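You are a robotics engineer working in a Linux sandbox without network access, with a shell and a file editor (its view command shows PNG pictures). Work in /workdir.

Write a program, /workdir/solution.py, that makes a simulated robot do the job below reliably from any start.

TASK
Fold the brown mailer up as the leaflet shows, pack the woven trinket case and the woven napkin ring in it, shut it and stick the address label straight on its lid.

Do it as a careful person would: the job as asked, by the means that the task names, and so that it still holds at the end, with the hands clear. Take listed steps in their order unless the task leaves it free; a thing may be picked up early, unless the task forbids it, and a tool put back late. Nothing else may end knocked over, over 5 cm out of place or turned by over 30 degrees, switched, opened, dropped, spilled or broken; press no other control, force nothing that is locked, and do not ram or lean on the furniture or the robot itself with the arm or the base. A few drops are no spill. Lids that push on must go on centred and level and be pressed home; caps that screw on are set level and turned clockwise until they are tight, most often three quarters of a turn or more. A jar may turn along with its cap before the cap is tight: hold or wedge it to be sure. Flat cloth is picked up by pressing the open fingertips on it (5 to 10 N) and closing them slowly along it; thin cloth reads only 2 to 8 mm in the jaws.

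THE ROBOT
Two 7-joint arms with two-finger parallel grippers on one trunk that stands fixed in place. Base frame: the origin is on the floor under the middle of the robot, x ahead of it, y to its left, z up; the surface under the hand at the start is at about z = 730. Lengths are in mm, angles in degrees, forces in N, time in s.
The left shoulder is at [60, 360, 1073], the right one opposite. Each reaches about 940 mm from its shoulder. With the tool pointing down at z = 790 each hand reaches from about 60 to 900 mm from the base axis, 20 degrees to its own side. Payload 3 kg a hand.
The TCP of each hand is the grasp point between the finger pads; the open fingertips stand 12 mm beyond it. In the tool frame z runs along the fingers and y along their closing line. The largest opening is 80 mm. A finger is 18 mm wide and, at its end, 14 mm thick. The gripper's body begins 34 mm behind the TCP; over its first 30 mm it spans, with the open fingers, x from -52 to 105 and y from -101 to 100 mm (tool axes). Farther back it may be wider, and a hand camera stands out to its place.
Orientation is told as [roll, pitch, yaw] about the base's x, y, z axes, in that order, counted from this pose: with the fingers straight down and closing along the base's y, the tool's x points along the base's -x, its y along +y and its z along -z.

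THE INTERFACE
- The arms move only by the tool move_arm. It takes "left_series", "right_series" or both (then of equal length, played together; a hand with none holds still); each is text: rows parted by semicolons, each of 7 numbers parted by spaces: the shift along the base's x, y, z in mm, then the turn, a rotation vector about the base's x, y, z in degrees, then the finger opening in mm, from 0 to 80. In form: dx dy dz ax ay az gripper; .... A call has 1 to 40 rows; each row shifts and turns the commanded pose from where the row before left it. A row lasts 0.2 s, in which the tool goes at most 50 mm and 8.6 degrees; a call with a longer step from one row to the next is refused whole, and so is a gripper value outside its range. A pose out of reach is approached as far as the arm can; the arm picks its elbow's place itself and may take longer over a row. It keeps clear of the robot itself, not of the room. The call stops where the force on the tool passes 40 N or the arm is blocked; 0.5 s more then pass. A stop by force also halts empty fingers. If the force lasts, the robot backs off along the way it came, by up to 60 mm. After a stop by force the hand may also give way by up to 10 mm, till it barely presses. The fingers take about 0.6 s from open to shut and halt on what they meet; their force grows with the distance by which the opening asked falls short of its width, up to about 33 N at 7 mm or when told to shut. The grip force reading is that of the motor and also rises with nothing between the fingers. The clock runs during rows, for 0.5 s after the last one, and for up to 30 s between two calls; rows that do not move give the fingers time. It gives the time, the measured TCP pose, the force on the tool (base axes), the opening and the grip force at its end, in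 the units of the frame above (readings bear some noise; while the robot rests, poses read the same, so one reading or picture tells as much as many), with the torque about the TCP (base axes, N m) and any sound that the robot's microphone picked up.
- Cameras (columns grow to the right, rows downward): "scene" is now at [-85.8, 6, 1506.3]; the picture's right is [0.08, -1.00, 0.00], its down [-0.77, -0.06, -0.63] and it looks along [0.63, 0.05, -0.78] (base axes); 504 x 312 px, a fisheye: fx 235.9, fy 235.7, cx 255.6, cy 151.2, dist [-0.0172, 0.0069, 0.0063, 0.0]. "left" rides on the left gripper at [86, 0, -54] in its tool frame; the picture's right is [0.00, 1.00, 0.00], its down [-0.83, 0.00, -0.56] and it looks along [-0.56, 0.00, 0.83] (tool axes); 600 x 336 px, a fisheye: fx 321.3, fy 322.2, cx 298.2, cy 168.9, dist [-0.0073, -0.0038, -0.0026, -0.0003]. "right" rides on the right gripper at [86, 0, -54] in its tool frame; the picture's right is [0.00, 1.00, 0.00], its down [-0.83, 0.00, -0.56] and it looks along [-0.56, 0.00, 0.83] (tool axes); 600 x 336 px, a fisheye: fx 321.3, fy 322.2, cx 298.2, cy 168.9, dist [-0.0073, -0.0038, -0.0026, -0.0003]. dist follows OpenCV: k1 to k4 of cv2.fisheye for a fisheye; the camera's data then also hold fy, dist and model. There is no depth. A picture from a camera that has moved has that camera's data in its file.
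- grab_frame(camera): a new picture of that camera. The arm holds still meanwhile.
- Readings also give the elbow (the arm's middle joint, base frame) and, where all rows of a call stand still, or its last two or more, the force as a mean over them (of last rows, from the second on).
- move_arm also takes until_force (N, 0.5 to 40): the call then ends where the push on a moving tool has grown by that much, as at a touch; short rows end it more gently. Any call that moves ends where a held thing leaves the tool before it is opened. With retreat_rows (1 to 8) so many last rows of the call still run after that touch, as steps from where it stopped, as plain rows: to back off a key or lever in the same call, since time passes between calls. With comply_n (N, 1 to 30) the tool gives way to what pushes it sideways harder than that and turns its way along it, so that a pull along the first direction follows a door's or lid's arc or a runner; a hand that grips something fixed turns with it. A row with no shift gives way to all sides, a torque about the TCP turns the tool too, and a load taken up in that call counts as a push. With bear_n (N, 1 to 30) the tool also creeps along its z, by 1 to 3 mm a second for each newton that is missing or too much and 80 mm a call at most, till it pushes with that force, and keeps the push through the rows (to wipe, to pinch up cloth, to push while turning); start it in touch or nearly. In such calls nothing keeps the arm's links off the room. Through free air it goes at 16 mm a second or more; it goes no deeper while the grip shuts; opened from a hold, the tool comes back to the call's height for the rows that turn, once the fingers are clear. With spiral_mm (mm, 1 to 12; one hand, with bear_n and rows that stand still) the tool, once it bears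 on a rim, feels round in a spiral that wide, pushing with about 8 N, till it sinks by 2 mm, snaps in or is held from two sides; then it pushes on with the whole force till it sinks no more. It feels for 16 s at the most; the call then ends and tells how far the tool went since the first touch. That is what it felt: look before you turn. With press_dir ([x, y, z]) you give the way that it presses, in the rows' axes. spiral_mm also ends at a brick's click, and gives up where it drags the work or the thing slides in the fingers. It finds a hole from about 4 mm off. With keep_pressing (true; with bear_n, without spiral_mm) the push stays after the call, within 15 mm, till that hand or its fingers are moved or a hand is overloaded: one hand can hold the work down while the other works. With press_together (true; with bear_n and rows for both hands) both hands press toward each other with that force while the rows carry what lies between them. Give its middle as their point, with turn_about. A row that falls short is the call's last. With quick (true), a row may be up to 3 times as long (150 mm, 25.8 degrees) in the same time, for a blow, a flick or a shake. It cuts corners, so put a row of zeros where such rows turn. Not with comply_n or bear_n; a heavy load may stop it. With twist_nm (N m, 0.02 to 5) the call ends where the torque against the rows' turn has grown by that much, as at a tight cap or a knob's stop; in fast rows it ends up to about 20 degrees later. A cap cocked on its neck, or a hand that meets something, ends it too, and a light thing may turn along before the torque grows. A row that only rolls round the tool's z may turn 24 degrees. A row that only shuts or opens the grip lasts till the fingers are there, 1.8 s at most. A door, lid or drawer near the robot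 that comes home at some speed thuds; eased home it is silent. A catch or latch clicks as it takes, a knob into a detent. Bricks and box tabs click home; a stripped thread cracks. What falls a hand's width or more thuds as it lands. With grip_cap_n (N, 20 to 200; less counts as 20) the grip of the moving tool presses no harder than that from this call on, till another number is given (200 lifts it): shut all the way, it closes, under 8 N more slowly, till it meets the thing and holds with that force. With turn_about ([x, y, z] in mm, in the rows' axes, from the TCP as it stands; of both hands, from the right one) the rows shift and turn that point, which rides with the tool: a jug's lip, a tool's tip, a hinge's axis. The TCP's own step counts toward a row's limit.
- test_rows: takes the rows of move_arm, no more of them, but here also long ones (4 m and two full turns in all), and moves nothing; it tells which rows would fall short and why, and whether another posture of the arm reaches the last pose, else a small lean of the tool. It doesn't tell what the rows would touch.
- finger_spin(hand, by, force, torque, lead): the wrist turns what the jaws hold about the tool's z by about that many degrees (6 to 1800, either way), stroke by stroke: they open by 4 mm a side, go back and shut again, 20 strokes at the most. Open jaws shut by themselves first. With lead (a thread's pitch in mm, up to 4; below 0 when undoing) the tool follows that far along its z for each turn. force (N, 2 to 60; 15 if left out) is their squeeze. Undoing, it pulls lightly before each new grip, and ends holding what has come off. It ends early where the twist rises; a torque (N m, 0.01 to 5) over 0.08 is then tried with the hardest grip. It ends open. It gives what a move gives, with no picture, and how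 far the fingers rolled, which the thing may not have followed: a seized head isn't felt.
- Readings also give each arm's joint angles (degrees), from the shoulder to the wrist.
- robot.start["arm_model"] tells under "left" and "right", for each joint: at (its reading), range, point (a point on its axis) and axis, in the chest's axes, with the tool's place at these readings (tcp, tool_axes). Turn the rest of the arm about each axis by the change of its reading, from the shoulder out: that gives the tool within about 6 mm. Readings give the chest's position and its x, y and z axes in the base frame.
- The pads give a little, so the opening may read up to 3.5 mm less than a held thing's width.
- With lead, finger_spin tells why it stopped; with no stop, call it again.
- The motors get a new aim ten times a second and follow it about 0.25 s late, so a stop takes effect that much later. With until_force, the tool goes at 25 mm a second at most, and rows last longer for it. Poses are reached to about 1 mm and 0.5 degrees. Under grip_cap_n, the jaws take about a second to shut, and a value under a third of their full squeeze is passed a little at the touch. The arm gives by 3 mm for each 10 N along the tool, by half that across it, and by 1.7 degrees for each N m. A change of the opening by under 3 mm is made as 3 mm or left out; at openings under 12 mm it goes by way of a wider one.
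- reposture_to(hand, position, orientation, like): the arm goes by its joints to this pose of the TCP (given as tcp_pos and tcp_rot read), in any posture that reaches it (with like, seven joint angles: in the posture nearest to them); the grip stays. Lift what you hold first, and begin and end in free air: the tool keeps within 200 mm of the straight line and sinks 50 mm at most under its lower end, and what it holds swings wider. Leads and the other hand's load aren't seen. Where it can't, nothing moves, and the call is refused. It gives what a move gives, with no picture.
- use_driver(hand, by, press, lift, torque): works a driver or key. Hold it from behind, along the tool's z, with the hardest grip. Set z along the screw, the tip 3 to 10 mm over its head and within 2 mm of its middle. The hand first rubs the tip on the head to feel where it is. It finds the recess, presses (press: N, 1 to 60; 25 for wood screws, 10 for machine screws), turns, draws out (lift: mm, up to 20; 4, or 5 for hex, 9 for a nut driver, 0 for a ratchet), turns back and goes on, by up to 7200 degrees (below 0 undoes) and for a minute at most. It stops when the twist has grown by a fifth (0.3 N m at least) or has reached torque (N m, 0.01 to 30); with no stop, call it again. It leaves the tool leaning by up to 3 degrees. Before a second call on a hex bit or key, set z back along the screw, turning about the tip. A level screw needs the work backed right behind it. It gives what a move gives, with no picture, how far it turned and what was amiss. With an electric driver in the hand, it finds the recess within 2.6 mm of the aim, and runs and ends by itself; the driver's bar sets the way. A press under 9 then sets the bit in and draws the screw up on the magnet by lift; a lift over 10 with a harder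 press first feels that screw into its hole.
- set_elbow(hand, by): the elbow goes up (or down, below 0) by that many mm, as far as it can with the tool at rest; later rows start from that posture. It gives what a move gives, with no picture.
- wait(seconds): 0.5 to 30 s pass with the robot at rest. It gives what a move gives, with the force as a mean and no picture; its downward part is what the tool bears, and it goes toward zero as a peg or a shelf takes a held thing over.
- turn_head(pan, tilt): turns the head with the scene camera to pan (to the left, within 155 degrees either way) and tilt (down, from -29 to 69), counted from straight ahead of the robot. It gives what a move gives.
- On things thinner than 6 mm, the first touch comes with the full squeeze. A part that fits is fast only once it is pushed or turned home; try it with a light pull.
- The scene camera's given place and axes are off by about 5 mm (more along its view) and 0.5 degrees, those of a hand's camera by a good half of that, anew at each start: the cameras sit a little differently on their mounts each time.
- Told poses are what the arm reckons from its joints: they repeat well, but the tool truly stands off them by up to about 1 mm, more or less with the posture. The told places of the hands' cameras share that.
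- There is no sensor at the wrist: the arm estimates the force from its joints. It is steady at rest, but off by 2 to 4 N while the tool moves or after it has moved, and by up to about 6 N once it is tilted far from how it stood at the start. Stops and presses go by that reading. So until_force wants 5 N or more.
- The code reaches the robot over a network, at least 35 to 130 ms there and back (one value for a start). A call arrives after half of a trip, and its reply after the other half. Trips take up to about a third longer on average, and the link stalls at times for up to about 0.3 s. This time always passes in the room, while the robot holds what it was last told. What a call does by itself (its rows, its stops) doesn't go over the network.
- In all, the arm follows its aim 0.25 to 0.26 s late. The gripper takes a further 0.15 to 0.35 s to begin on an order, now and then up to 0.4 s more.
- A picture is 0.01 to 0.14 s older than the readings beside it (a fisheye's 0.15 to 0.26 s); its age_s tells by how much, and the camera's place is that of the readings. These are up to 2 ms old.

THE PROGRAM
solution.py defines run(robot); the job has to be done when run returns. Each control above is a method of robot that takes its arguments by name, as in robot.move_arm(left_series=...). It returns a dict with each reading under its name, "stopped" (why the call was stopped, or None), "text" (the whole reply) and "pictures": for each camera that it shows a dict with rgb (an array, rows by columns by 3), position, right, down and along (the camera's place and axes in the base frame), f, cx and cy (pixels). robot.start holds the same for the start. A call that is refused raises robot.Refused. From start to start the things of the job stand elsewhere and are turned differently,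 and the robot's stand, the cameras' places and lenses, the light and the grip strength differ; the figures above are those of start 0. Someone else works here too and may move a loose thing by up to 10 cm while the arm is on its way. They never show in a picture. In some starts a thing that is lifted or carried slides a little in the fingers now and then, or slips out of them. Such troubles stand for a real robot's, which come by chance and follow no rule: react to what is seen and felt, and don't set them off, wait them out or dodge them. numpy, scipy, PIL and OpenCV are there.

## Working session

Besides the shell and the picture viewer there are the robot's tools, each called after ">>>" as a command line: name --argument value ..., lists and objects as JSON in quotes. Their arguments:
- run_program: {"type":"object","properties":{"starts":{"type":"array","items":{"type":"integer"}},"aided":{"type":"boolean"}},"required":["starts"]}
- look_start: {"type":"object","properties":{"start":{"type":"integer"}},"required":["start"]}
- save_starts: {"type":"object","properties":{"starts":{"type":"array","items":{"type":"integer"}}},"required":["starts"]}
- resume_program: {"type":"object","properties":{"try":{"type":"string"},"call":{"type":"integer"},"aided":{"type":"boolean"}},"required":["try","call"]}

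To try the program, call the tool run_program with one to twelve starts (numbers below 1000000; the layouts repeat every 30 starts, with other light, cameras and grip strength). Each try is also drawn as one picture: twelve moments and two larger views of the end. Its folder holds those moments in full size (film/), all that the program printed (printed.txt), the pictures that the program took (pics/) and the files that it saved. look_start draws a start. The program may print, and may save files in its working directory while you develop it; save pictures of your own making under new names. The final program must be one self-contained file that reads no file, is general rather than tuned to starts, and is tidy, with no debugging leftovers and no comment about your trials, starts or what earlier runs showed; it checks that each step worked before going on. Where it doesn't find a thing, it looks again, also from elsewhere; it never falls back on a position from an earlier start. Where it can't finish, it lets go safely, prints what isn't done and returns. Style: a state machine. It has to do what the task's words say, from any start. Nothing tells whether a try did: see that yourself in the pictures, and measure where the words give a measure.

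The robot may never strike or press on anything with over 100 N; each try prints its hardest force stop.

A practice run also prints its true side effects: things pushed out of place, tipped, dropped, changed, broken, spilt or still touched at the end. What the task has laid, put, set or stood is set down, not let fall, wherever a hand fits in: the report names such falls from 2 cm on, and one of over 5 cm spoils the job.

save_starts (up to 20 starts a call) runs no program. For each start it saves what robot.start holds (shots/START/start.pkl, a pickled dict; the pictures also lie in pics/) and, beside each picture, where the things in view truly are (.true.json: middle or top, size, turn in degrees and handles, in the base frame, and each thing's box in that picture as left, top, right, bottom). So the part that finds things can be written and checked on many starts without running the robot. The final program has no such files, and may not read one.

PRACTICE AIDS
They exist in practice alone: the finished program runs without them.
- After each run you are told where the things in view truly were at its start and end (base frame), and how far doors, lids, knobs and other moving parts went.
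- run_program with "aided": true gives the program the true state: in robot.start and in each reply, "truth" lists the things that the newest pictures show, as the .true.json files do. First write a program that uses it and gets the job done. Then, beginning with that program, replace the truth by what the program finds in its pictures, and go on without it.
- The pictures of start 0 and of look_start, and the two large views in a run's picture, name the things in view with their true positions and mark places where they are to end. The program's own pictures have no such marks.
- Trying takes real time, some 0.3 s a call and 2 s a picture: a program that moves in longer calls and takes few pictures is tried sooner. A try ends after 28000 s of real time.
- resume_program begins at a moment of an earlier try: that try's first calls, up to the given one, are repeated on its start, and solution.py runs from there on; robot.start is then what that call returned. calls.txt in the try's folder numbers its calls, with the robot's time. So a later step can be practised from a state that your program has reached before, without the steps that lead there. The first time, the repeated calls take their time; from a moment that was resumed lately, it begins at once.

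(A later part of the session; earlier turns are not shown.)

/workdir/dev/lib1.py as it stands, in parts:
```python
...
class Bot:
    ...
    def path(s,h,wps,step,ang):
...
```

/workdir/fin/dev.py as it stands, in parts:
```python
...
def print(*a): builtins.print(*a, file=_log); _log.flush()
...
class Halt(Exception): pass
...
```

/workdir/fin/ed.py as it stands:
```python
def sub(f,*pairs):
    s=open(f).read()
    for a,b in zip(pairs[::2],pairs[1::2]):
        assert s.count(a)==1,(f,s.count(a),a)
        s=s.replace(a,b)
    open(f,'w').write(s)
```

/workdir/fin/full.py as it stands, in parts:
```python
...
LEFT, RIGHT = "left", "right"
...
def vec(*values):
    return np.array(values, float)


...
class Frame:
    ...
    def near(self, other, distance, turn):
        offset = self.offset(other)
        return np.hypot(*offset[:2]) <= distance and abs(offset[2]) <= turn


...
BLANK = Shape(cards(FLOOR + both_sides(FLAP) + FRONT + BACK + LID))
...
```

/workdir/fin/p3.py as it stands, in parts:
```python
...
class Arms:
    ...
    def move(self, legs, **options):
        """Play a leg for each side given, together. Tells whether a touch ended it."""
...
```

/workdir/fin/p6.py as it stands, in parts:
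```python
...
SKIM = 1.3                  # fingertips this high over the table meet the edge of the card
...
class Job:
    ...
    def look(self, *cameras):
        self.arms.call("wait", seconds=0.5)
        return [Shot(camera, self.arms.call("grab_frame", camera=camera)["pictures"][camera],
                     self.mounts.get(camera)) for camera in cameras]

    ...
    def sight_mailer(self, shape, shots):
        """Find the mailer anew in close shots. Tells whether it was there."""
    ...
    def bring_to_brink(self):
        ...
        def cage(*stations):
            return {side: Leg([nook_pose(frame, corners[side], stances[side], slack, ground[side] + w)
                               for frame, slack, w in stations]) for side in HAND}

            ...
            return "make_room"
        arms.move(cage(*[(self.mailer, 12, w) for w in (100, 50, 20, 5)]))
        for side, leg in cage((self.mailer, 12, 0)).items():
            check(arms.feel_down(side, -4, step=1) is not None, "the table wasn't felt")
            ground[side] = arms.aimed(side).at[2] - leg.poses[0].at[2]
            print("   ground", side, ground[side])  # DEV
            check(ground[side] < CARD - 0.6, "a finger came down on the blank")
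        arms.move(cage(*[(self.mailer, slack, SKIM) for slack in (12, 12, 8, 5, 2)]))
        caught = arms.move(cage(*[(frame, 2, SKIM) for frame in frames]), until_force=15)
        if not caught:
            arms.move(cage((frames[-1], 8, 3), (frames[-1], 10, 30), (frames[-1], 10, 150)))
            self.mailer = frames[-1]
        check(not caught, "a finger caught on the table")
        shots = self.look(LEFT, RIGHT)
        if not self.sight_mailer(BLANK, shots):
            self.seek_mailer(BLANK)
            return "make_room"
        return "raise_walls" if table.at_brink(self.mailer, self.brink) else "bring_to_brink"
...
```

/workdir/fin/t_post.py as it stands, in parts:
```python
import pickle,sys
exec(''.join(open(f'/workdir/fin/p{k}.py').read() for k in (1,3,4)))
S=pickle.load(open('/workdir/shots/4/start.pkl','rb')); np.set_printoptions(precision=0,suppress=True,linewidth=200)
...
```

View /workdir/pics/lay.png

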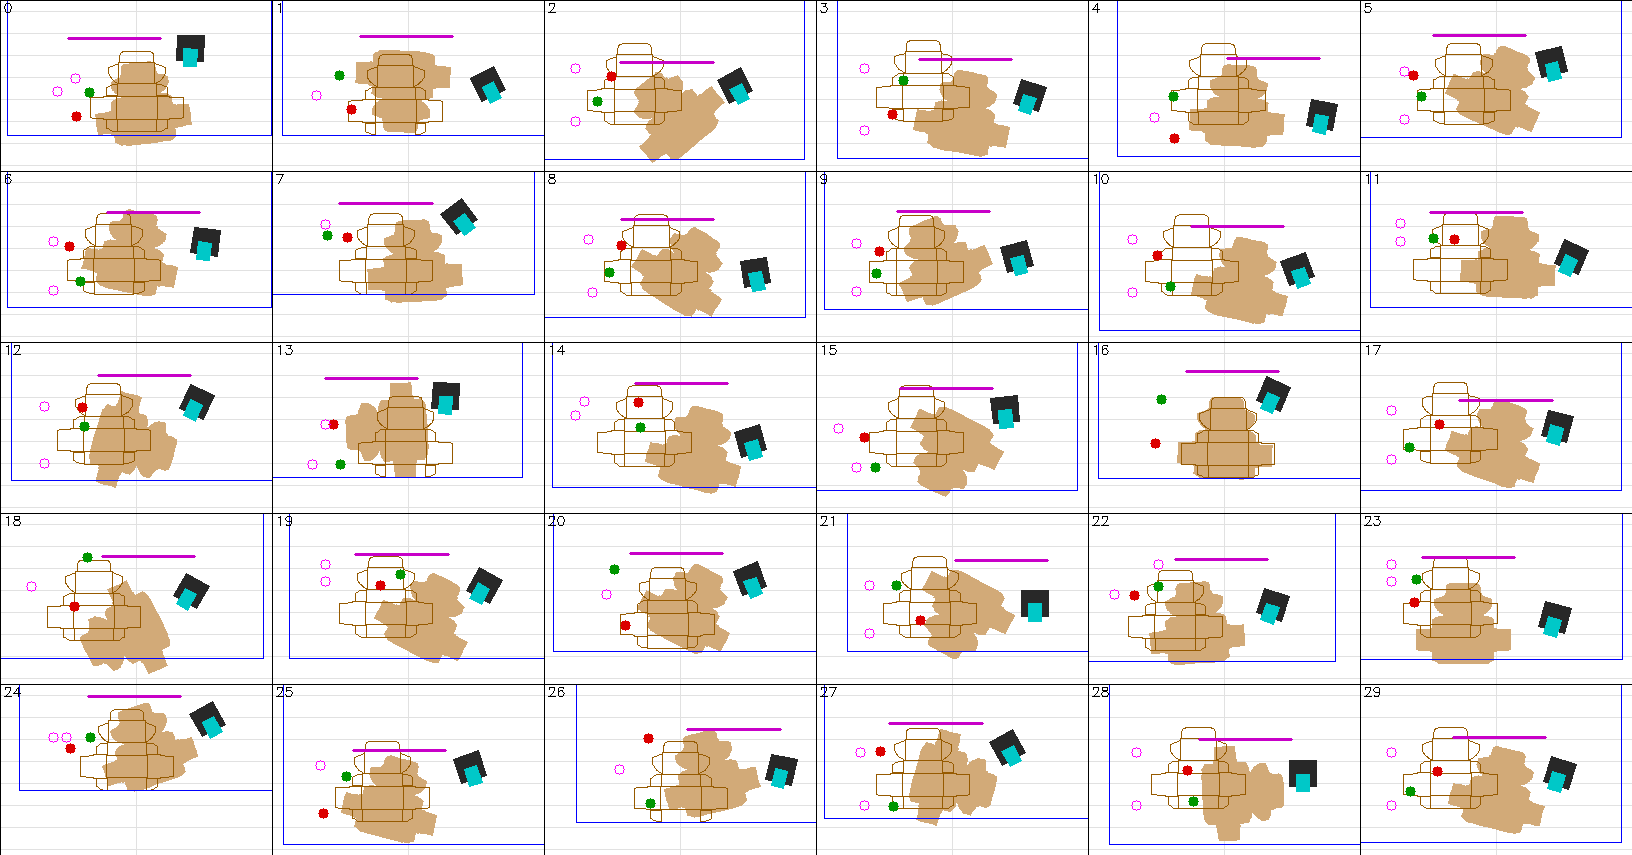

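```bash
cd /workdir/fin; ls ../runs/065_start13/*.pkl; grep -n "^==" ../runs/065_start13/log.txt | head; sed -n '/^== bring_to_brink/,+10p' ../runs/065_start13/log.txt | head -12 | cut -c1-250; cat ed.py
python3 - <<'E'
import sys; sys.path.insert(0,'/workdir/fin')
from ed import sub
sub('p6.py','''        caught = arms.move(cage(*[(frame, 2, SKIM) for frame in frames]), until_force=15)
''','''        print("   stances", stances, corners)  # DEV
        for i in range(0, len(frames), 3):
            caught = arms.move(cage(*[(frame, 2, SKIM) for frame in frames[i:i + 3]]), until_force=15)
            f = frames[i:i + 3][-1]; self.mailer = f; print("   want", vec(f.x, f.y, f.yaw))
            self.sight_mailer(BLANK, self.look(LEFT, RIGHT))
            if caught or not self.mailer.near(f, 25, 10): raise Halt()
''')
E
```

```text
../runs/065_start13/state_0.pkl
../runs/065_start13/state_15.pkl
../runs/065_start13/state_28.pkl
../runs/065_start13/state_42.pkl
../runs/065_start13/state_53.pkl
../runs/065_start13/state_6.pkl
../runs/065_start13/state_63.pkl
../runs/065_start13/state_72.pkl
1:== survey call 0 t0 cpu1 [  1  -5   1 140   0  45   2] [ 24   0   4 119   0  60  28]
9:== calibrate call 6 t9 cpu2 [ -18  -10    8  138    2   52 -101] [ -18  -10    8  138    2   52 -102]
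19:== make_room call 15 t23 cpu3 [ -3 -18  20 152   9  45   9] [ 32  -4   5 138   1  45  36]
32:== bring_to_brink call 28 t41 cpu3 [-32   0  18 164   0  16 -14] [ 32  -4   5 138   1  45  36]
48:== bring_to_brink call 42 t80 cpu4 [  1  -6  22 141   3  44 -70] [ 32  -9   5 145 -30  51 -62]
57:== make_room call 53 t95 cpu6 [ -18  -10    8  138    2   52 -101] [ -19  -10    9  138    2   52 -101]
58:== bring_to_brink call 53 t95 cpu6 [ -18  -10    8  138    2   52 -101] [ -19  -10    9  138    2   52 -101]
68:== bring_to_brink call 63 t111 cpu7 [ 10  -7  12 143   2  44 -70] [ 14  37  18  82 -32  78 -50]
77:== bring_to_brink call 72 t123 cpu7 [  9  -8  13 144   2  44 -70] [ 15  37  17  81 -31  78 -50]
== bring_to_brink call 28 t41 cpu3 [-32   0  18 164   0  16 -14] [ 32  -4   5 138   1  45  36]
29 t46 bring_to_ l[-92,385,150] g0.0 F[0,-1,0] r[41,723,153] g0.0 F[-1,-2,-1] |   J[[6,-2,34,152,2,30,-52],[26,46,7,77,-34,63,-72]]
30 t48 untwist l[-92,385,151] g0.0 F[0,0,0] |   J[[22,-2,18,152,1,30,-51]]
   fit 33 BLANK ['left', 'right'] q0.75 [551.2  25.9   3.5] moved [-2.6 -1.6 -0.2] err [-0.8 -0.1  0.5]
34 t51 bring_to_ l[-91.1,382.8,5.1] g0.0 F[0,-1,1] r[43,720,8] g0.0 F[-2,-2,1] |   J[[30,25,6,148,-19,7,-36],[27,61,5,73,-36,53,-66]]
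35 t53 feel_down l[-90.9,382.9,0.1] g0.0 F[-1,-1,2] |  !! touch  J[[30,26,5,148,-20,7,-36]]
   ground -1 0.09999999999997655
36 t56 feel_down r[42.9,720.3,3.5] g0.0 F[-1,0,0] |  !! touch  J[[27,61,5,73,-37,53,-66]]
   ground 1 -0.19723891668615146
37 t57 bring_to_ l[-81.1,393.3,0.9] g0.0 F[0,0,0] r[33.3,711.0,4.5] g0.0 F[1,0,0] |   J[[30,27,6,146,-19,8,-36],[28,60,5,74,-37,53,-65]]
38 t71 bring_to_ l[-182.4,493.0,0.8] g0.0 F[-4,-3,2] r[150.3,438.2,4.8] g0.0 F[-1,-2,0] | mailer[585,36,732,-30,0] !! touch  J[[10,29,9,139,-20,13,-53],[34,27,-2,140,-59,27,-32]]
== bring_to_brink call 42 t80 cpu4 [  1  -6  22 141   3  44 -70] [ 32  -9   5 145 -30  51 -62]
def sub(f,*pairs):
    s=open(f).read()
    for a,b in zip(pairs[::2],pairs[1::2]):
        assert s.count(a)==1,(f,s.count(a),a)
        s=s.replace(a,b)
    open(f,'w').write(s)
```

```bash
cd /workdir/fin; ./mk raise_walls 1 065_start13/state_28.pkl
```

```text
(no output)
```

>>> resume_program --try "065_start13" --call 28 --aided true

```text
start 13: the program ran to its end; ended at 116 s after 61 calls; force stops 3, the hardest at 40 N; side effects: order box left back ear is still touched; picture: runs/066_start13/film.png
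truly, at the start (base frame, mm): brown mailer middle [552.0, 26.0, 731.0], turned 3.0 degrees; woven trinket case middle [578.0, 342.0, 741.0], turned -22.0 degrees; brown mailer inside top [552.0, 30.0, 733.0], turned 3.0 degrees; woven napkin ring middle [394.0, 310.0, 740.0], turned -106.0 degrees; address label middle [665.0, -166.0, 805.0], turned -93.0 degrees; brown mailer tuck flap middle [538.0, 259.0, 731.0], turned to -0.0 degrees (shut 90.0, open 0.0); brown mailer lid middle [542.0, 184.0, 731.0], turned to -0.0 degrees (shut 90.0, open 0.0); brown mailer left lid wing middle [440.0, 178.0, 731.0], turned to 0.0 degrees (shut 90.0, open 0.0); brown mailer right lid wing middle [645.0, 191.0, 731.0], turned to 0.0 degrees (shut 90.0, open 0.0); brown mailer front wall middle [557.0, -54.0, 731.0], turned to 0.0 degrees (shut 90.0, open 0.0); brown mailer back wall middle [547.0, 106.0, 731.0], turned to -0.0 degrees (shut 90.0, open 0.0); label feeder middle [708.0, -168.0, 767.0], turned -93.0 degrees; brown mailer left front ear middle [444.0, -59.0, 731.0], turned to -0.0 degrees (shut 90.0, open 0.0); brown mailer right front ear middle [669.0, -46.0, 731.0], turned to -0.0 degrees (shut 90.0, open 0.0); brown mailer left back ear middle [435.0, 97.0, 731.0], turned to 0.0 degrees (shut 90.0, open 0.0); brown mailer right back ear middle [659.0, 111.0, 731.0], turned to 0.0 degrees (shut 90.0, open 0.0)
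truly, at the end (base frame, mm): brown mailer middle [584.0, 36.0, 732.0], turned -30.0 degrees; brown mailer inside top [586.0, 39.0, 733.0], turned -30.0 degrees; woven napkin ring middle [409.0, 420.0, 740.0], turned -103.0 degrees; address label middle [665.0, -166.0, 805.0], turned -93.0 degrees; brown mailer left back ear middle [526.0, 160.0, 731.0], turned to -0.0 degrees (shut 90.0, open 0.0); brown mailer left wall top middle [450.0, 113.0, 732.0], turned to -0.0 degrees (shut 90.0, open 0.0); brown mailer left outer wall middle [478.0, 97.0, 732.0], turned to 0.0 degrees (shut 90.0, open 0.0); brown mailer left inner wall middle [424.0, 129.0, 732.0], turned to -0.0 degrees (shut 90.0, open 0.0); brown mailer left lid wing middle [574.0, 225.0, 732.0], turned to 0.0 degrees (shut 90.0, open 0.0); brown mailer back wall middle [624.0, 105.0, 732.0], turned to -0.0 degrees (shut 90.0, open 0.0); brown mailer front wall middle [544.0, -33.0, 732.0], turned to 0.0 degrees (shut 90.0, open 0.0); brown mailer left front ear middle [447.0, 24.0, 732.0], turned to 0.0 degrees (shut 90.0, open 0.0); brown mailer lid middle [663.0, 173.0, 732.0], turned to 0.0 degrees (shut 90.0, open 0.0); brown mailer right front ear middle [642.0, -88.0, 732.0], turned to 0.0 degrees (shut 90.0, open 0.0); brown mailer tuck flap middle [700.0, 238.0, 732.0], turned to -0.0 degrees (shut 90.0, open 0.0); brown mailer right back ear middle [720.0, 48.0, 732.0], turned to 0.0 degrees (shut 90.0, open 0.0)
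truly, parts that move: brown mailer tuck flap turns from 90 (shut) to 0 (open) degrees: -0 at the start, -0 to -0 on the way, -0 at the end; brown mailer lid turns from 90 (shut) to 0 (open) degrees: -0 at the start, -0 to -0 on the way, 0 at the end; brown mailer left lid wing turns from 90 (shut) to 0 (open) degrees: 0 at the start, 0 to 0 on the way, 0 at the end; brown mailer right lid wing turns from 90 (shut) to 0 (open) degrees: 0 at the start, 0 to 0 on the way, 0 at the end; brown mailer front wall turns from 90 (shut) to 0 (open) degrees: 0 at the start, 0 to 0 on the way, 0 at the end; brown mailer back wall turns from 90 (shut) to 0 (open) degrees: -0 at the start, -0 to -0 on the way, -0 at the end; brown mailer left front ear turns from 90 (shut) to 0 (open) degrees: -0 at the start, -0 to -0 on the way, 0 at the end; brown mailer right front ear turns from 90 (shut) to 0 (open) degrees: -0 at the start, -0 to -0 on the way, 0 at the end
```

```bash
cd /workdir/fin; ./L 066 50 200
```

```text
22:13:41
#### 066_start13
39 t60 bring_to_ l[-91,383,150] g0.0 F[0,0,1] r[42,722,154] g0.0 F[0,-1,0] |  
40 t61 untwist l[-91,383,150] g0.0 F[0,0,1] |  
   fit 43 BLANK ['left', 'right'] q0.75 [551.4  26.    3.5] moved [ 0.   0.3 -0. ] err [-0.6 -0.   0.5]
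44 t64 bring_to_ l[-90.7,383.1,5.3] g0.0 F[-1,-1,0] r[42,722,9] g0.0 F[-1,-2,1] |  
45 t67 feel_down l[-89.9,383.3,0.0] g0.0 F[-1,-1,0] |  !! stopped in row 9 (left hand): the force on the tool passed its limit at 40 N (the readings are from after the stop); the commanded pose is now
bring_to_brink: stopped in row 9 (left hand): the force on the tool passed its limit at 40 N (the readings are from after the stop); the commanded pose is now the measured one
46 t68 withdraw l[-90.1,383.2,0.0] g15.0 F[0,0,0] |  
47 t71 withdraw l[-90,383,228] g15.0 F[0,0,1] |  
48 t72 withdraw r[42,722,9] g15.0 F[-1,-2,0] |  
49 t75 withdraw r[42,722,229] g15.0 F[1,-2,0] |  
== bring_to_brink call 49 t75 cpu2 [ 15 -14  25 149   9  44 -57] [ 26  40   8  76 -32  68 -75]
50 t77 bring_to_ l[-90,383,150] g0.0 F[-1,0,0] r[42,722,153] g0.0 F[-1,0,0] |  
51 t79 untwist l[-91,383,150] g0.0 F[-1,-1,0] |  
   fit 54 BLANK ['left', 'right'] q0.75 [551.3  25.9   3.5] moved [-0.1 -0.1 -0. ] err [-0.7 -0.1  0.5]
55 t82 bring_to_ l[-90.4,383.4,5.0] g0.0 F[-1,-1,0] r[42,721,8] g0.0 F[-2,0,-1] |  
56 t85 feel_down l[-90.7,383.3,0.0] g0.0 F[-1,-1,2] |  !! touch 
   ground -1 -4.618527782440651e-14
57 t87 feel_down r[42.2,720.9,3.1] g0.0 F[1,-3,0] |  !! touch 
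   ground 1 -0.5972389166862424
58 t88 bring_to_ l[-81.3,393.4,1.3] g0.0 F[0,-1,1] r[33.4,711.0,5.0] g0.0 F[0,0,-1] |  
   stances {-1: array([180.,   0.]), 1: array([30., 24.])} {-1: array([-1.,  1.]), 1: array([ 1., -1.])}
59 t91 bring_to_ l[-108.8,393.5,0.9] g0.0 F[0,-2,1] r[73.1,679.7,4.4] g0.0 F[0,-1,-1] | mailer[537,24,732,-6,0] 
   want [536.3  20.3  -8.7]
   fit 62 BLANK ['left', 'right'] q0.25 [535.3  19.8  -7.2] moved [-0.9 -0.7  1.5] err [-0.2 -4.3 -1.2]
   fit 62 BLANK ['left', 'right'] q0.00 [617.8  62.3  20.3] moved [0. 0. 0.] err [77.3 46.7 26.3]
63 t95 bring_to_ l[-135.3,400.0,1.6] g0.0 F[0,-1,1] r[105.6,641.3,4.8] g0.0 F[-1,-1,0] | mailer[524,24,732,-18,0] 
   want [521.5  16.2 -20.9]
   fit 66 BLANK ['left', 'right'] q0.30 [524.7  22.5 -18.1] moved [0.8 7.1 2.8] err [ 1.1 -1.2 -0.1]
   fit 66 BLANK ['left', 'right'] q0.00 [514.9 -46.8 -28.9] moved [0. 0. 0.] err [ 13.2 -70.1 -10.9]
67 t99 bring_to_ l[-157.4,414.8,1.7] g0.0 F[0,0,0] r[129.8,597.3,4.9] g0.0 F[0,-1,0] | mailer[521,26,732,-26,0] 
   want [507.2  13.6 -33.1]
   fit 70 BLANK ['left', 'right'] q0.35 [522.6  24.2 -25.5] moved [ 7.1 17.3  7.6] err [ 2.2 -0.9  0.5]
   fit 70 BLANK ['left', 'right'] q0.00 [522.5 -10.6 -29.1] moved [0. 0. 0.] err [ 17.4 -32.3  -3.1]
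71 t103 bring_to_ l[-173.6,435.3,1.4] g0.0 F[1,0,2] r[145.1,550.4,4.5] g0.0 F[0,0,0] | mailer[533,30,732,-27,0] 
   want [493.7  12.3 -45.3]
   fit 74 BLANK ['left', 'right'] q0.00 [493.7  12.3 -45.3] moved [0. 0. 0.] err [-27.  -33.6 -18.3]
   fit 74 BLANK ['left', 'right'] q0.00 [548.6 -10.3 -30.3] moved [0. 0. 0.] err [ 32.2 -28.8  -3.3]
75 t107 bring_to_ l[-181.1,458.8,1.6] g0.0 F[-2,-2,1] r[150.0,502.9,4.7] g0.0 F[-1,-1,0] | mailer[553,35,731,-29,0] 
   want [481.4  12.1 -57.5]
   fit 78 BLANK ['left', 'right'] q0.04 [489.9  15.  -54.1] moved [2.1 8.7 3.4] err [-45.5 -48.1 -25.1]
   fit 78 BLANK ['left', 'right'] q0.00 [503.  -28.8 -44.5] moved [0. 0. 0.] err [-12.8 -80.1 -15.5]
79 t111 bring_to_ l[-180.7,483.9,1.2] g0.0 F[-2,-2,1] r[151.4,458.9,5.4] g0.0 F[0,-1,-1] | mailer[577,34,731,-29,0] 
   want [470.5  12.8 -69.7]
   fit 82 BLANK ['left', 'right'] q0.00 [470.5  12.8 -69.7] moved [0. 0. 0.] err [-83.8 -70.7 -40.7]
   fit 82 BLANK ['left', 'right'] q0.00 [536.4 -35.9 -74.7] moved [0. 0. 0.] err [ -2.5 -81.3 -45.7]
83 t114 bring_to_ l[-183.1,492.1,0.8] g0.0 F[-3,-4,2] r[150.3,437.2,5.2] g0.0 F[0,-2,1] | mailer[584,36,732,-30,0] !! touch 
   want [461.   14.  -81.9]
   fit 86 BLANK ['left', 'right'] q0.00 [461.   14.  -81.9] moved [0. 0. 0.] err [-95.6 -80.5 -51.9]
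   fit 86 BLANK ['left', 'right'] q0.00 [ 555.9   62.8 -139.9] moved [0. 0. 0.] err [ -37.8    9.2 -109.9]
END t116 label[665,-166,805,-93,0] mailer[584,36,732,-30,0] feeder[708,-168,767,-93,0] leaflet[880,167,863,-85,0] ring[409,420,740,-103,0] case[578,342,741,-22,0]
```

```bash
cd /workdir/runs; grep -h "ground" 06*/log.txt | awk '{printf "%s:%.1f ", $2, $3}'; echo; grep -h "feel_down.*40 N" 06*/log.txt | cut -c1-80; cd ../fin; sed -n '/^== left_wall/,$p' ../runs/065_start0/log.txt | sed 's/ J\[\[.*//' | cut -c1-200; sed -n '/^== left_ears/,/^== left_wall/p' ../runs/065_start0/log.txt | sed 's/ J\[\[.*//' | cut -c1-200
```

```text
-1:-0.0 -1:-0.6 1:0.6 -1:0.1 1:0.2 -1:0.1 1:0.1 -1:-0.1 1:0.2 -1:0.1 1:-0.2 -1:-0.2 1:-0.1 -1:-0.2 1:-0.2 -1:0.1 1:0.3 -1:0.1 1:0.2 -1:0.1 1:0.1 -1:-0.0 1:-0.6 
49 t66 feel_down r[198.2,347.0,0.6] g0.0 F[0,0,1] J[[12,30,12,139,-27,13,-41],[2
35 t53 feel_down l[-90.4,383.6,0.0] g9.2 F[0,0,2] J[[29,26,6,148,-22,7,-33],[23,
35 t53 feel_down l[-90.6,382.4,0.7] g9.2 F[-1,-2,2] |  !! stopped in row 7 (left
45 t67 feel_down l[-89.9,383.3,0.0] g0.0 F[-1,-1,0] |  !! stopped in row 9 (left
== left_wall call 138 t244 cpu5 [ 20   5  -2 126   2  54 -73] [ 26  25  13 148   9  -1 -63]
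139 t246 locate_he l[-200,-10,180] g79.6 F[-1,2,2] |  
   fit 141 L1 ['left'] q0.94 [468.3  -0.1 -89.9] moved [ 0.3 -0.1 -0. ] err [-0.9 -2.7  0.1]
142 t249 wedge_und l[-257,-15,86] g0.0 F[-1,1,-1] |  
143 t250 wedge_und l[-238,-14,8] g0.0 F[-1,1,0] r[73,-50,29] g2.9 F[-3,-2,5] | mailer[471,-2,746,-90,9] Router=9 
144 t252 wedge_und l[-211,-14,9] g0.0 F[-3,1,-2] |  
145 t253 wedge_und r[69,-49,26] g2.5 F[2,-1,9] | mailer[472,-1,732,-90,0] Linner=4 Louter=8 Ltop=5 Router=1 
146 t258 fold_side l[-108,-15,92] g0.0 F[-4,1,-1] | LbackEar=80 Linner=9 Louter=74 Ltop=23 
147 t259 fold_side l[-228,-15,116] g0.0 F[0,2,-1] | back=61 Linner=2 Louter=32 Ltop=11 
148 t262 fold_side l[-230,-9,51] g50.0 F[-5,3,2] | LbackEar=47 Linner=6 Louter=26 Ltop=19 
149 t266 fold_side l[-139,-10,95] g50.0 F[-3,2,-2] | LbackEar=78 Louter=69 Ltop=34 
150 t267 fold_side l[-99,-11,92] g50.0 F[-2,2,0] | LbackEar=91 Louter=90 Ltop=38 
151 t269 fold_side l[-86,-10,65] g69.8 F[-1,0,2] | LbackEar=94 Linner=28 Ltop=60 
152 t271 fold_side l[-83,-11,35] g65.9 F[0,0,3] | LbackEar=89 Linner=62 Louter=87 Ltop=65 
153 t272 fold_side l[-84,-10,22] g38.2 F[1,1,4] | Linner=92 Ltop=58 
154 t273 fold_side l[-85,-10,20] g23.8 F[5,0,3] | mailer[471,2,731,-89,0] Linner=106 Ltop=54 
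155 t275 lock_wall l[-86,-10,20] g15.5 F[-1,0,5] | mailer[472,-1,731,-90,0] Linner=116 Louter=90 
156 t277 lock_wall l[-87,-10,21] g14.8 F[2,0,-2] |  
157 t278 lock_wall l[-87,-10,21] g14.8 F[1,0,-2] |  
158 t280 lock_wall l[-87,-10,21] g14.8 F[-1,0,-1] |  
TROUBLE left_wall the inner wall isn't folded in
END t280 label[689,-242,805,-92,0] mailer[472,0,732,-90,0] back=63 front=85 LbackEar=90 LfrontEar=90 Linner=117 Louter=90 Ltop=54 RbackEar=86 RfrontEar=87 feeder[732,-243,767,-92,0] ring[610,279,740,2
== left_ears call 107 t180 cpu5 [ 16  26  15 146 -31   0 -31] [ 22  -4   2 147 -11  40 -59]
108 t181 hold_fron r[147,-61,148] g40.0 F[1,0,1] |  
109 t182 untwist r[148,-62,148] g40.0 F[1,-1,0] |  
110 t184 hold_fron r[78,-57,83] g40.0 F[1,0,2] |  
111 t185 hold_fron r[68,-53,26] g40.0 F[1,0,2] |  
112 t186 hold_fron r[68,-53,26] g2.9 F[0,-2,4] |  
113 t187 hold_fron r[68,-53,26] g2.9 F[1,-2,7] |  
114 t189 let_go l[-66,-54,29] g39.6 F[-1,1,-1] |  
115 t190 let_go l[-78,-56,96] g39.6 F[-1,2,-1] |  
116 t191 locate_he l[-199,-11,180] g79.6 F[-1,0,-1] |  
117 t193 untwist l[-200,-10,180] g79.6 F[0,2,0] |  
   fit 119 L1 ['left'] q0.71 [470.    0.2 -89.9] moved [-0.4 -1.1 -0.1] err [-0.2 -2.   0.1]
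120 t197 fold_ears l[-172,54,37] g36.0 F[0,1,-2] |  
121 t201 fold_ears l[-69,7,33] g35.6 F[-2,0,2] | mailer[479,-5,731,-94,0] LbackEar=97 
122 t205 fold_ears l[-164,19,32] g0.0 F[0,0,-2] | mailer[472,-1,731,-90,0] LbackEar=47 
123 t207 fold_ears l[-106,18,28] g0.0 F[-4,0,0] | mailer[475,-3,731,-92,0] LbackEar=58 
124 t209 fold_ears l[-73,37,28] g0.0 F[-4,-5,3] | mailer[487,-13,731,-101,0] LbackEar=82 
125 t215 fold_ears l[-73,37,28] g0.0 F[-4,-5,2] |  
126 t218 fold_ears l[-159,0,70] g0.0 F[-1,1,-2] | mailer[473,-1,731,-91,0] LbackEar=47 
127 t221 fold_ears l[-123,-129,26] g79.6 F[-2,1,-2] | back=69 
128 t225 fold_ears l[-67,-75,27] g79.6 F[-2,3,-1] | LfrontEar=152 
129 t231 fold_ears l[-67,-75,26] g79.6 F[-1,3,-1] |  
130 t233 fold_ears l[-134,-72,30] g79.6 F[-1,0,-2] | LfrontEar=88 
131 t234 fold_ears l[-159,-71,110] g79.6 F[-2,1,-2] |  
132 t236 locate_he l[-199,-10,180] g79.6 F[0,1,-1] |  
   fit 134 L1 ['left'] q0.95 [468.4   0.2 -89.9] moved [ 0.1 -1.5 -0. ] err [-0.2 -2.6  0.1]
   brown 0.0
135 t240 left_ears l[-49,140,220] g75.6 F[-1,1,0] |  
136 t241 left_ears l[-50,117,163] g75.6 F[1,2,0] |  
137 t242 left_ears l[-49,7,169] g75.6 F[-2,3,0] | back=92 
138 t244 left_ears l[-190,84,235] g75.6 F[2,0,-2] | back=79 
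== left_wall call 138 t244 cpu5 [ 20   5  -2 126   2  54 -73] [ 26  25  13 148   9  -1 -63]
```

```bash
cd /workdir/runs; for r in 06[2-5]_*; do if grep -q "^== left_ears" $r/log.txt; then echo "## $r"; sed -n '/^== right_ears/,/^== left_wall/p' $r/log.txt | sed 's/ J\[\[.*//' | grep -E "backEar|back=|hold_fron.*g2|fit|mailer|^==" | cut -c1-130; fi; done | head -120
```

```text
## 063_start4
== right_ears call 56 t101 cpu3 [  3  28  21 143 -35   3 -34] [ -15  -37   25  174   42   48 -115]
   fit 60 R1 ['right'] q0.71 [510.4  27.4 -90.3] moved [ 2.6  0.4 -0.3] err [-0.4 -0.6 -0.3]
62 t112 fold_ears r[69,6,34] g36.2 F[2,-1,0] | back=74 RbackEar=113
63 t116 fold_ears r[165,20,32] g0.0 F[-1,0,0] | RbackEar=56
64 t118 fold_ears r[105,18,27] g0.0 F[1,2,-2] | RbackEar=90
65 t120 fold_ears r[73,39,27] g0.0 F[0,-1,-1] | back=60 RbackEar=146
67 t129 fold_ears r[160,0,70] g0.0 F[0,0,-4] | RbackEar=85
68 t132 fold_ears r[124,-129,27] g80.0 F[0,0,2] | back=63
   fit 76 R1 ['right'] q0.92 [511.   28.5 -90. ] moved [-1.1  0.6  0.3] err [-0.5  0.   0. ]
== left_ears call 76 t149 cpu3 [  3  28  21 143 -35   3 -34] [ 10   3  15 138 -12  42 -56]
80 t154 hold_fron r[68,-53,27] g2.6 F[0,-1,0] | 
81 t155 hold_fron r[68,-53,27] g2.6 F[1,-3,6] | 
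   fit 91 L1 ['left'] q0.70 [512.3  29.1 -90.5] moved [-0.6  1.3 -0.5] err [-1.1  0.3 -0.5]
93 t176 fold_ears l[-69,6,33] g35.8 F[-4,-2,0] | back=74 LbackEar=112
94 t179 fold_ears l[-165,20,33] g0.0 F[-3,-3,-1] | LbackEar=56
95 t181 fold_ears l[-106,18,27] g0.0 F[-4,-3,1] | LbackEar=86
96 t183 fold_ears l[-73,38,27] g0.0 F[-3,-5,0] | back=58 LbackEar=144
98 t192 fold_ears l[-161,0,70] g0.0 F[-3,0,-1] | LbackEar=84
99 t196 fold_ears l[-125,-129,27] g79.7 F[-2,-1,-1] | back=63
   fit 106 L1 ['left'] q0.95 [512.1  29.2 -90.3] moved [-0.1 -0.2  0.2] err [-1.2  0.1 -0.3]
109 t216 left_ears l[-51,7,170] g75.8 F[-1,-2,2] | back=92
110 t218 left_ears l[-191,84,235] g75.5 F[-1,-3,1] | back=80
== left_wall call 110 t218 cpu4 [  1  10  13 119  -1  55 -76] [ 24  29  12 139  -1   4 -54]
## 064_start10
== right_ears call 74 t124 cpu4 [-18  25  24 152 -46   0 -41] [ -14  -37   23  174   41   47 -115]
   fit 78 R1 ['right'] q0.67 [495.3 148.5 -89.9] moved [1.5 0.3 0.1] err [-0.5 -0.7  0.1]
80 t137 fold_ears r[69,7,33] g36.4 F[1,0,0] | back=74 RbackEar=116
81 t140 fold_ears r[165,21,32] g0.0 F[0,1,0] | RbackEar=58
82 t142 fold_ears r[106,18,26] g0.0 F[1,0,0] | RbackEar=90
83 t145 fold_ears r[73,40,27] g0.0 F[3,-2,-3] | back=60 RbackEar=148
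85 t154 fold_ears r[159,1,70] g0.0 F[2,0,-1] | RbackEar=87
86 t157 fold_ears r[123,-128,27] g80.1 F[0,0,1] | back=63
   fit 94 R1 ['right'] q0.95 [496.7 149.1 -89.5] moved [-0.7  1.4  0.4] err [-0.1 -0.3  0.5]
== left_ears call 94 t174 cpu4 [-18  25  24 152 -46   0 -41] [ 20  12  18 127 -14  48 -43]
98 t180 hold_fron r[68,-53,27] g2.8 F[1,2,0] | 
99 t180 hold_fron r[68,-53,27] g2.8 F[2,0,4] | 
   fit 107 L1 ['left'] q0.66 [495.7 151.  -88.9] moved [-1.9 -1.   0.5] err [-0.1 -1.3  0.1]
109 t199 fold_ears l[-68,7,33] g36.4 F[-1,-3,0] | back=74 LbackEar=113
110 t203 fold_ears l[-165,20,32] g0.0 F[0,-1,-1] | LbackEar=56
111 t204 fold_ears l[-106,18,27] g0.0 F[-1,-2,-2] | LbackEar=88
112 t206 fold_ears l[-74,38,27] g0.0 F[-1,-3,-2] | back=60 LbackEar=143
114 t216 fold_ears l[-160,-1,69] g0.0 F[1,-1,-2] | LbackEar=84
115 t218 fold_ears l[-124,-130,26] g79.4 F[-2,-2,-2] | back=64
   fit 122 L1 ['left'] q0.96 [495.8 151.  -89.1] moved [ 0.   0.1 -0.2] err [-1.  -1.2 -0.1]
125 t240 left_ears l[-51,6,170] g75.6 F[1,-1,-1] | back=93
126 t243 left_ears l[-189,85,234] g75.6 F[-1,-3,-1] | back=79
== left_wall call 126 t243 cpu5 [ -5   4   7 127   0  53 -87] [ 34  36  12 124 -13  11 -35]
## 065_start0
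== right_ears call 88 t134 cpu5 [ 16  26  15 146 -31   0 -31] [ -10  -15   20  158   32   38 -107]
   fit 92 R1 ['right'] q0.67 [470.4  -0.6 -89.5] moved [0.6 1.4 0.5] err [-0.4  0.4  0.5]
94 t145 fold_ears r[68,7,33] g36.4 F[1,-2,2] | back=73 RbackEar=116 
95 t148 fold_ears r[165,20,32] g0.0 F[1,0,2] | RbackEar=58 
96 t150 fold_ears r[105,18,26] g0.0 F[2,0,2] | RbackEar=91 
97 t152 fold_ears r[73,38,27] g0.0 F[2,-3,1] | back=59 RbackEar=147 
99 t161 fold_ears r[159,0,69] g0.0 F[1,-1,0] | RbackEar=86 
100 t164 fold_ears r[124,-129,26] g79.9 F[0,-2,2] | back=62 
   fit 107 R1 ['right'] q0.92 [471.1  -0.1 -89.8] moved [-0.4  0.7 -0.2] err [-0.9  0.1  0.2]
== left_ears call 107 t180 cpu5 [ 16  26  15 146 -31   0 -31] [ 22  -4   2 147 -11  40 -59]
112 t186 hold_fron r[68,-53,26] g2.9 F[0,-2,4] |  
113 t187 hold_fron r[68,-53,26] g2.9 F[1,-2,7] |  
   fit 119 L1 ['left'] q0.71 [470.    0.2 -89.9] moved [-0.4 -1.1 -0.1] err [-0.2 -2.   0.1]
121 t201 fold_ears l[-69,7,33] g35.6 F[-2,0,2] | mailer[479,-5,731,-94,0] LbackEar=97 
122 t205 fold_ears l[-164,19,32] g0.0 F[0,0,-2] | mailer[472,-1,731,-90,0] LbackEar=47 
123 t207 fold_ears l[-106,18,28] g0.0 F[-4,0,0] | mailer[475,-3,731,-92,0] LbackEar=58 
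124 t209 fold_ears l[-73,37,28] g0.0 F[-4,-5,3] | mailer[487,-13,731,-101,0] LbackEar=82 
126 t218 fold_ears l[-159,0,70] g0.0 F[-1,1,-2] | mailer[473,-1,731,-91,0] LbackEar=47 
127 t221 fold_ears l[-123,-129,26] g79.6 F[-2,1,-2] | back=69 
   fit 134 L1 ['left'] q0.95 [468.4   0.2 -89.9] moved [ 0.1 -1.5 -0. ] err [-0.2 -2.6  0.1]
137 t242 left_ears l[-49,7,169] g75.6 F[-2,3,0] | back=92 
138 t244 left_ears l[-190,84,235] g75.6 F[2,0,-2] | back=79 
== left_wall call 138 t244 cpu5 [ 20   5  -2 126   2  54 -73] [ 26  25  13 148   9  -1 -63]
## 065_start4
== right_ears call 63 t110 cpu4 [  4  28  21 143 -33   3 -36] [ -16  -37   26  174   42   48 -116]
   fit 67 R1 ['right'] q0.65 [509.7  28.8 -90.2] moved [ 1.2 -0.3 -0.2] err [-0.8 -0.3 -0.2]
69 t123 fold_ears r[69,7,33] g36.2 F[3,-2,0] | back=74 RbackEar=114 
70 t126 fold_ears r[165,20,32] g0.0 F[-2,1,0] | RbackEar=56 
71 t128 fold_ears r[105,18,27] g0.0 F[3,-3,0] | RbackEar=90 
72 t131 fold_ears r[73,39,27] g0.0 F[2,-1,0] | back=60 RbackEar=146 
74 t140 fold_ears r[160,0,70] g0.0 F[0,0,-2] | RbackEar=86 
75 t143 fold_ears r[124,-129,27] g80.0 F[2,-1,2] | back=63 
   fit 82 R1 ['right'] q0.94 [510.3  29.8 -89.8] moved [-0.9  0.6  0.4] err [ 0.2 -0.7  0.2]
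== left_ears call 82 t158 cpu4 [  4  28  20 144 -33   3 -36] [ 31   3  -6 138 -10  42 -57]
87 t165 hold_fron r[68,-53,26] g2.6 F[0,-1,-1] |  
88 t166 hold_fron r[68,-53,26] g2.6 F[1,-1,4] |  
   fit 94 L1 ['left'] q0.77 [511.1  31.1 -90.2] moved [-1.4  0.8 -0.4] err [-1.1  0.1 -0.2]
96 t180 fold_ears l[-69,7,34] g35.8 F[-4,-2,-2] | back=74 LbackEar=112 
97 t184 fold_ears l[-165,22,34] g0.0 F[-1,-3,1] | LbackEar=56 
98 t186 fold_ears l[-105,19,28] g0.0 F[-4,-2,-2] | mailer[513,28,732,-91,0] LbackEar=87 
99 t188 fold_ears l[-73,40,27] g0.0 F[-3,-5,0] | back=57 LbackEar=145 
101 t197 fold_ears l[-160,0,70] g0.0 F[-2,-1,0] | LbackEar=85 
102 t200 fold_ears l[-124,-128,27] g79.7 F[-1,-1,-1] | back=63 
   fit 110 L1 ['left'] q0.96 [511.3  31.  -90.2] moved [0.2 0.2 0. ] err [-2.   0.3 -0.2]
113 t222 left_ears l[-50,7,170] g75.8 F[0,0,0] | back=92 
114 t224 left_ears l[-189,83,234] g75.5 F[-2,-2,-1] | back=80 
== left_wall call 114 t224 cpu5 [  3  10  12 120  -1  55 -75] [ 34  28   7 138  24   4 -74]
```

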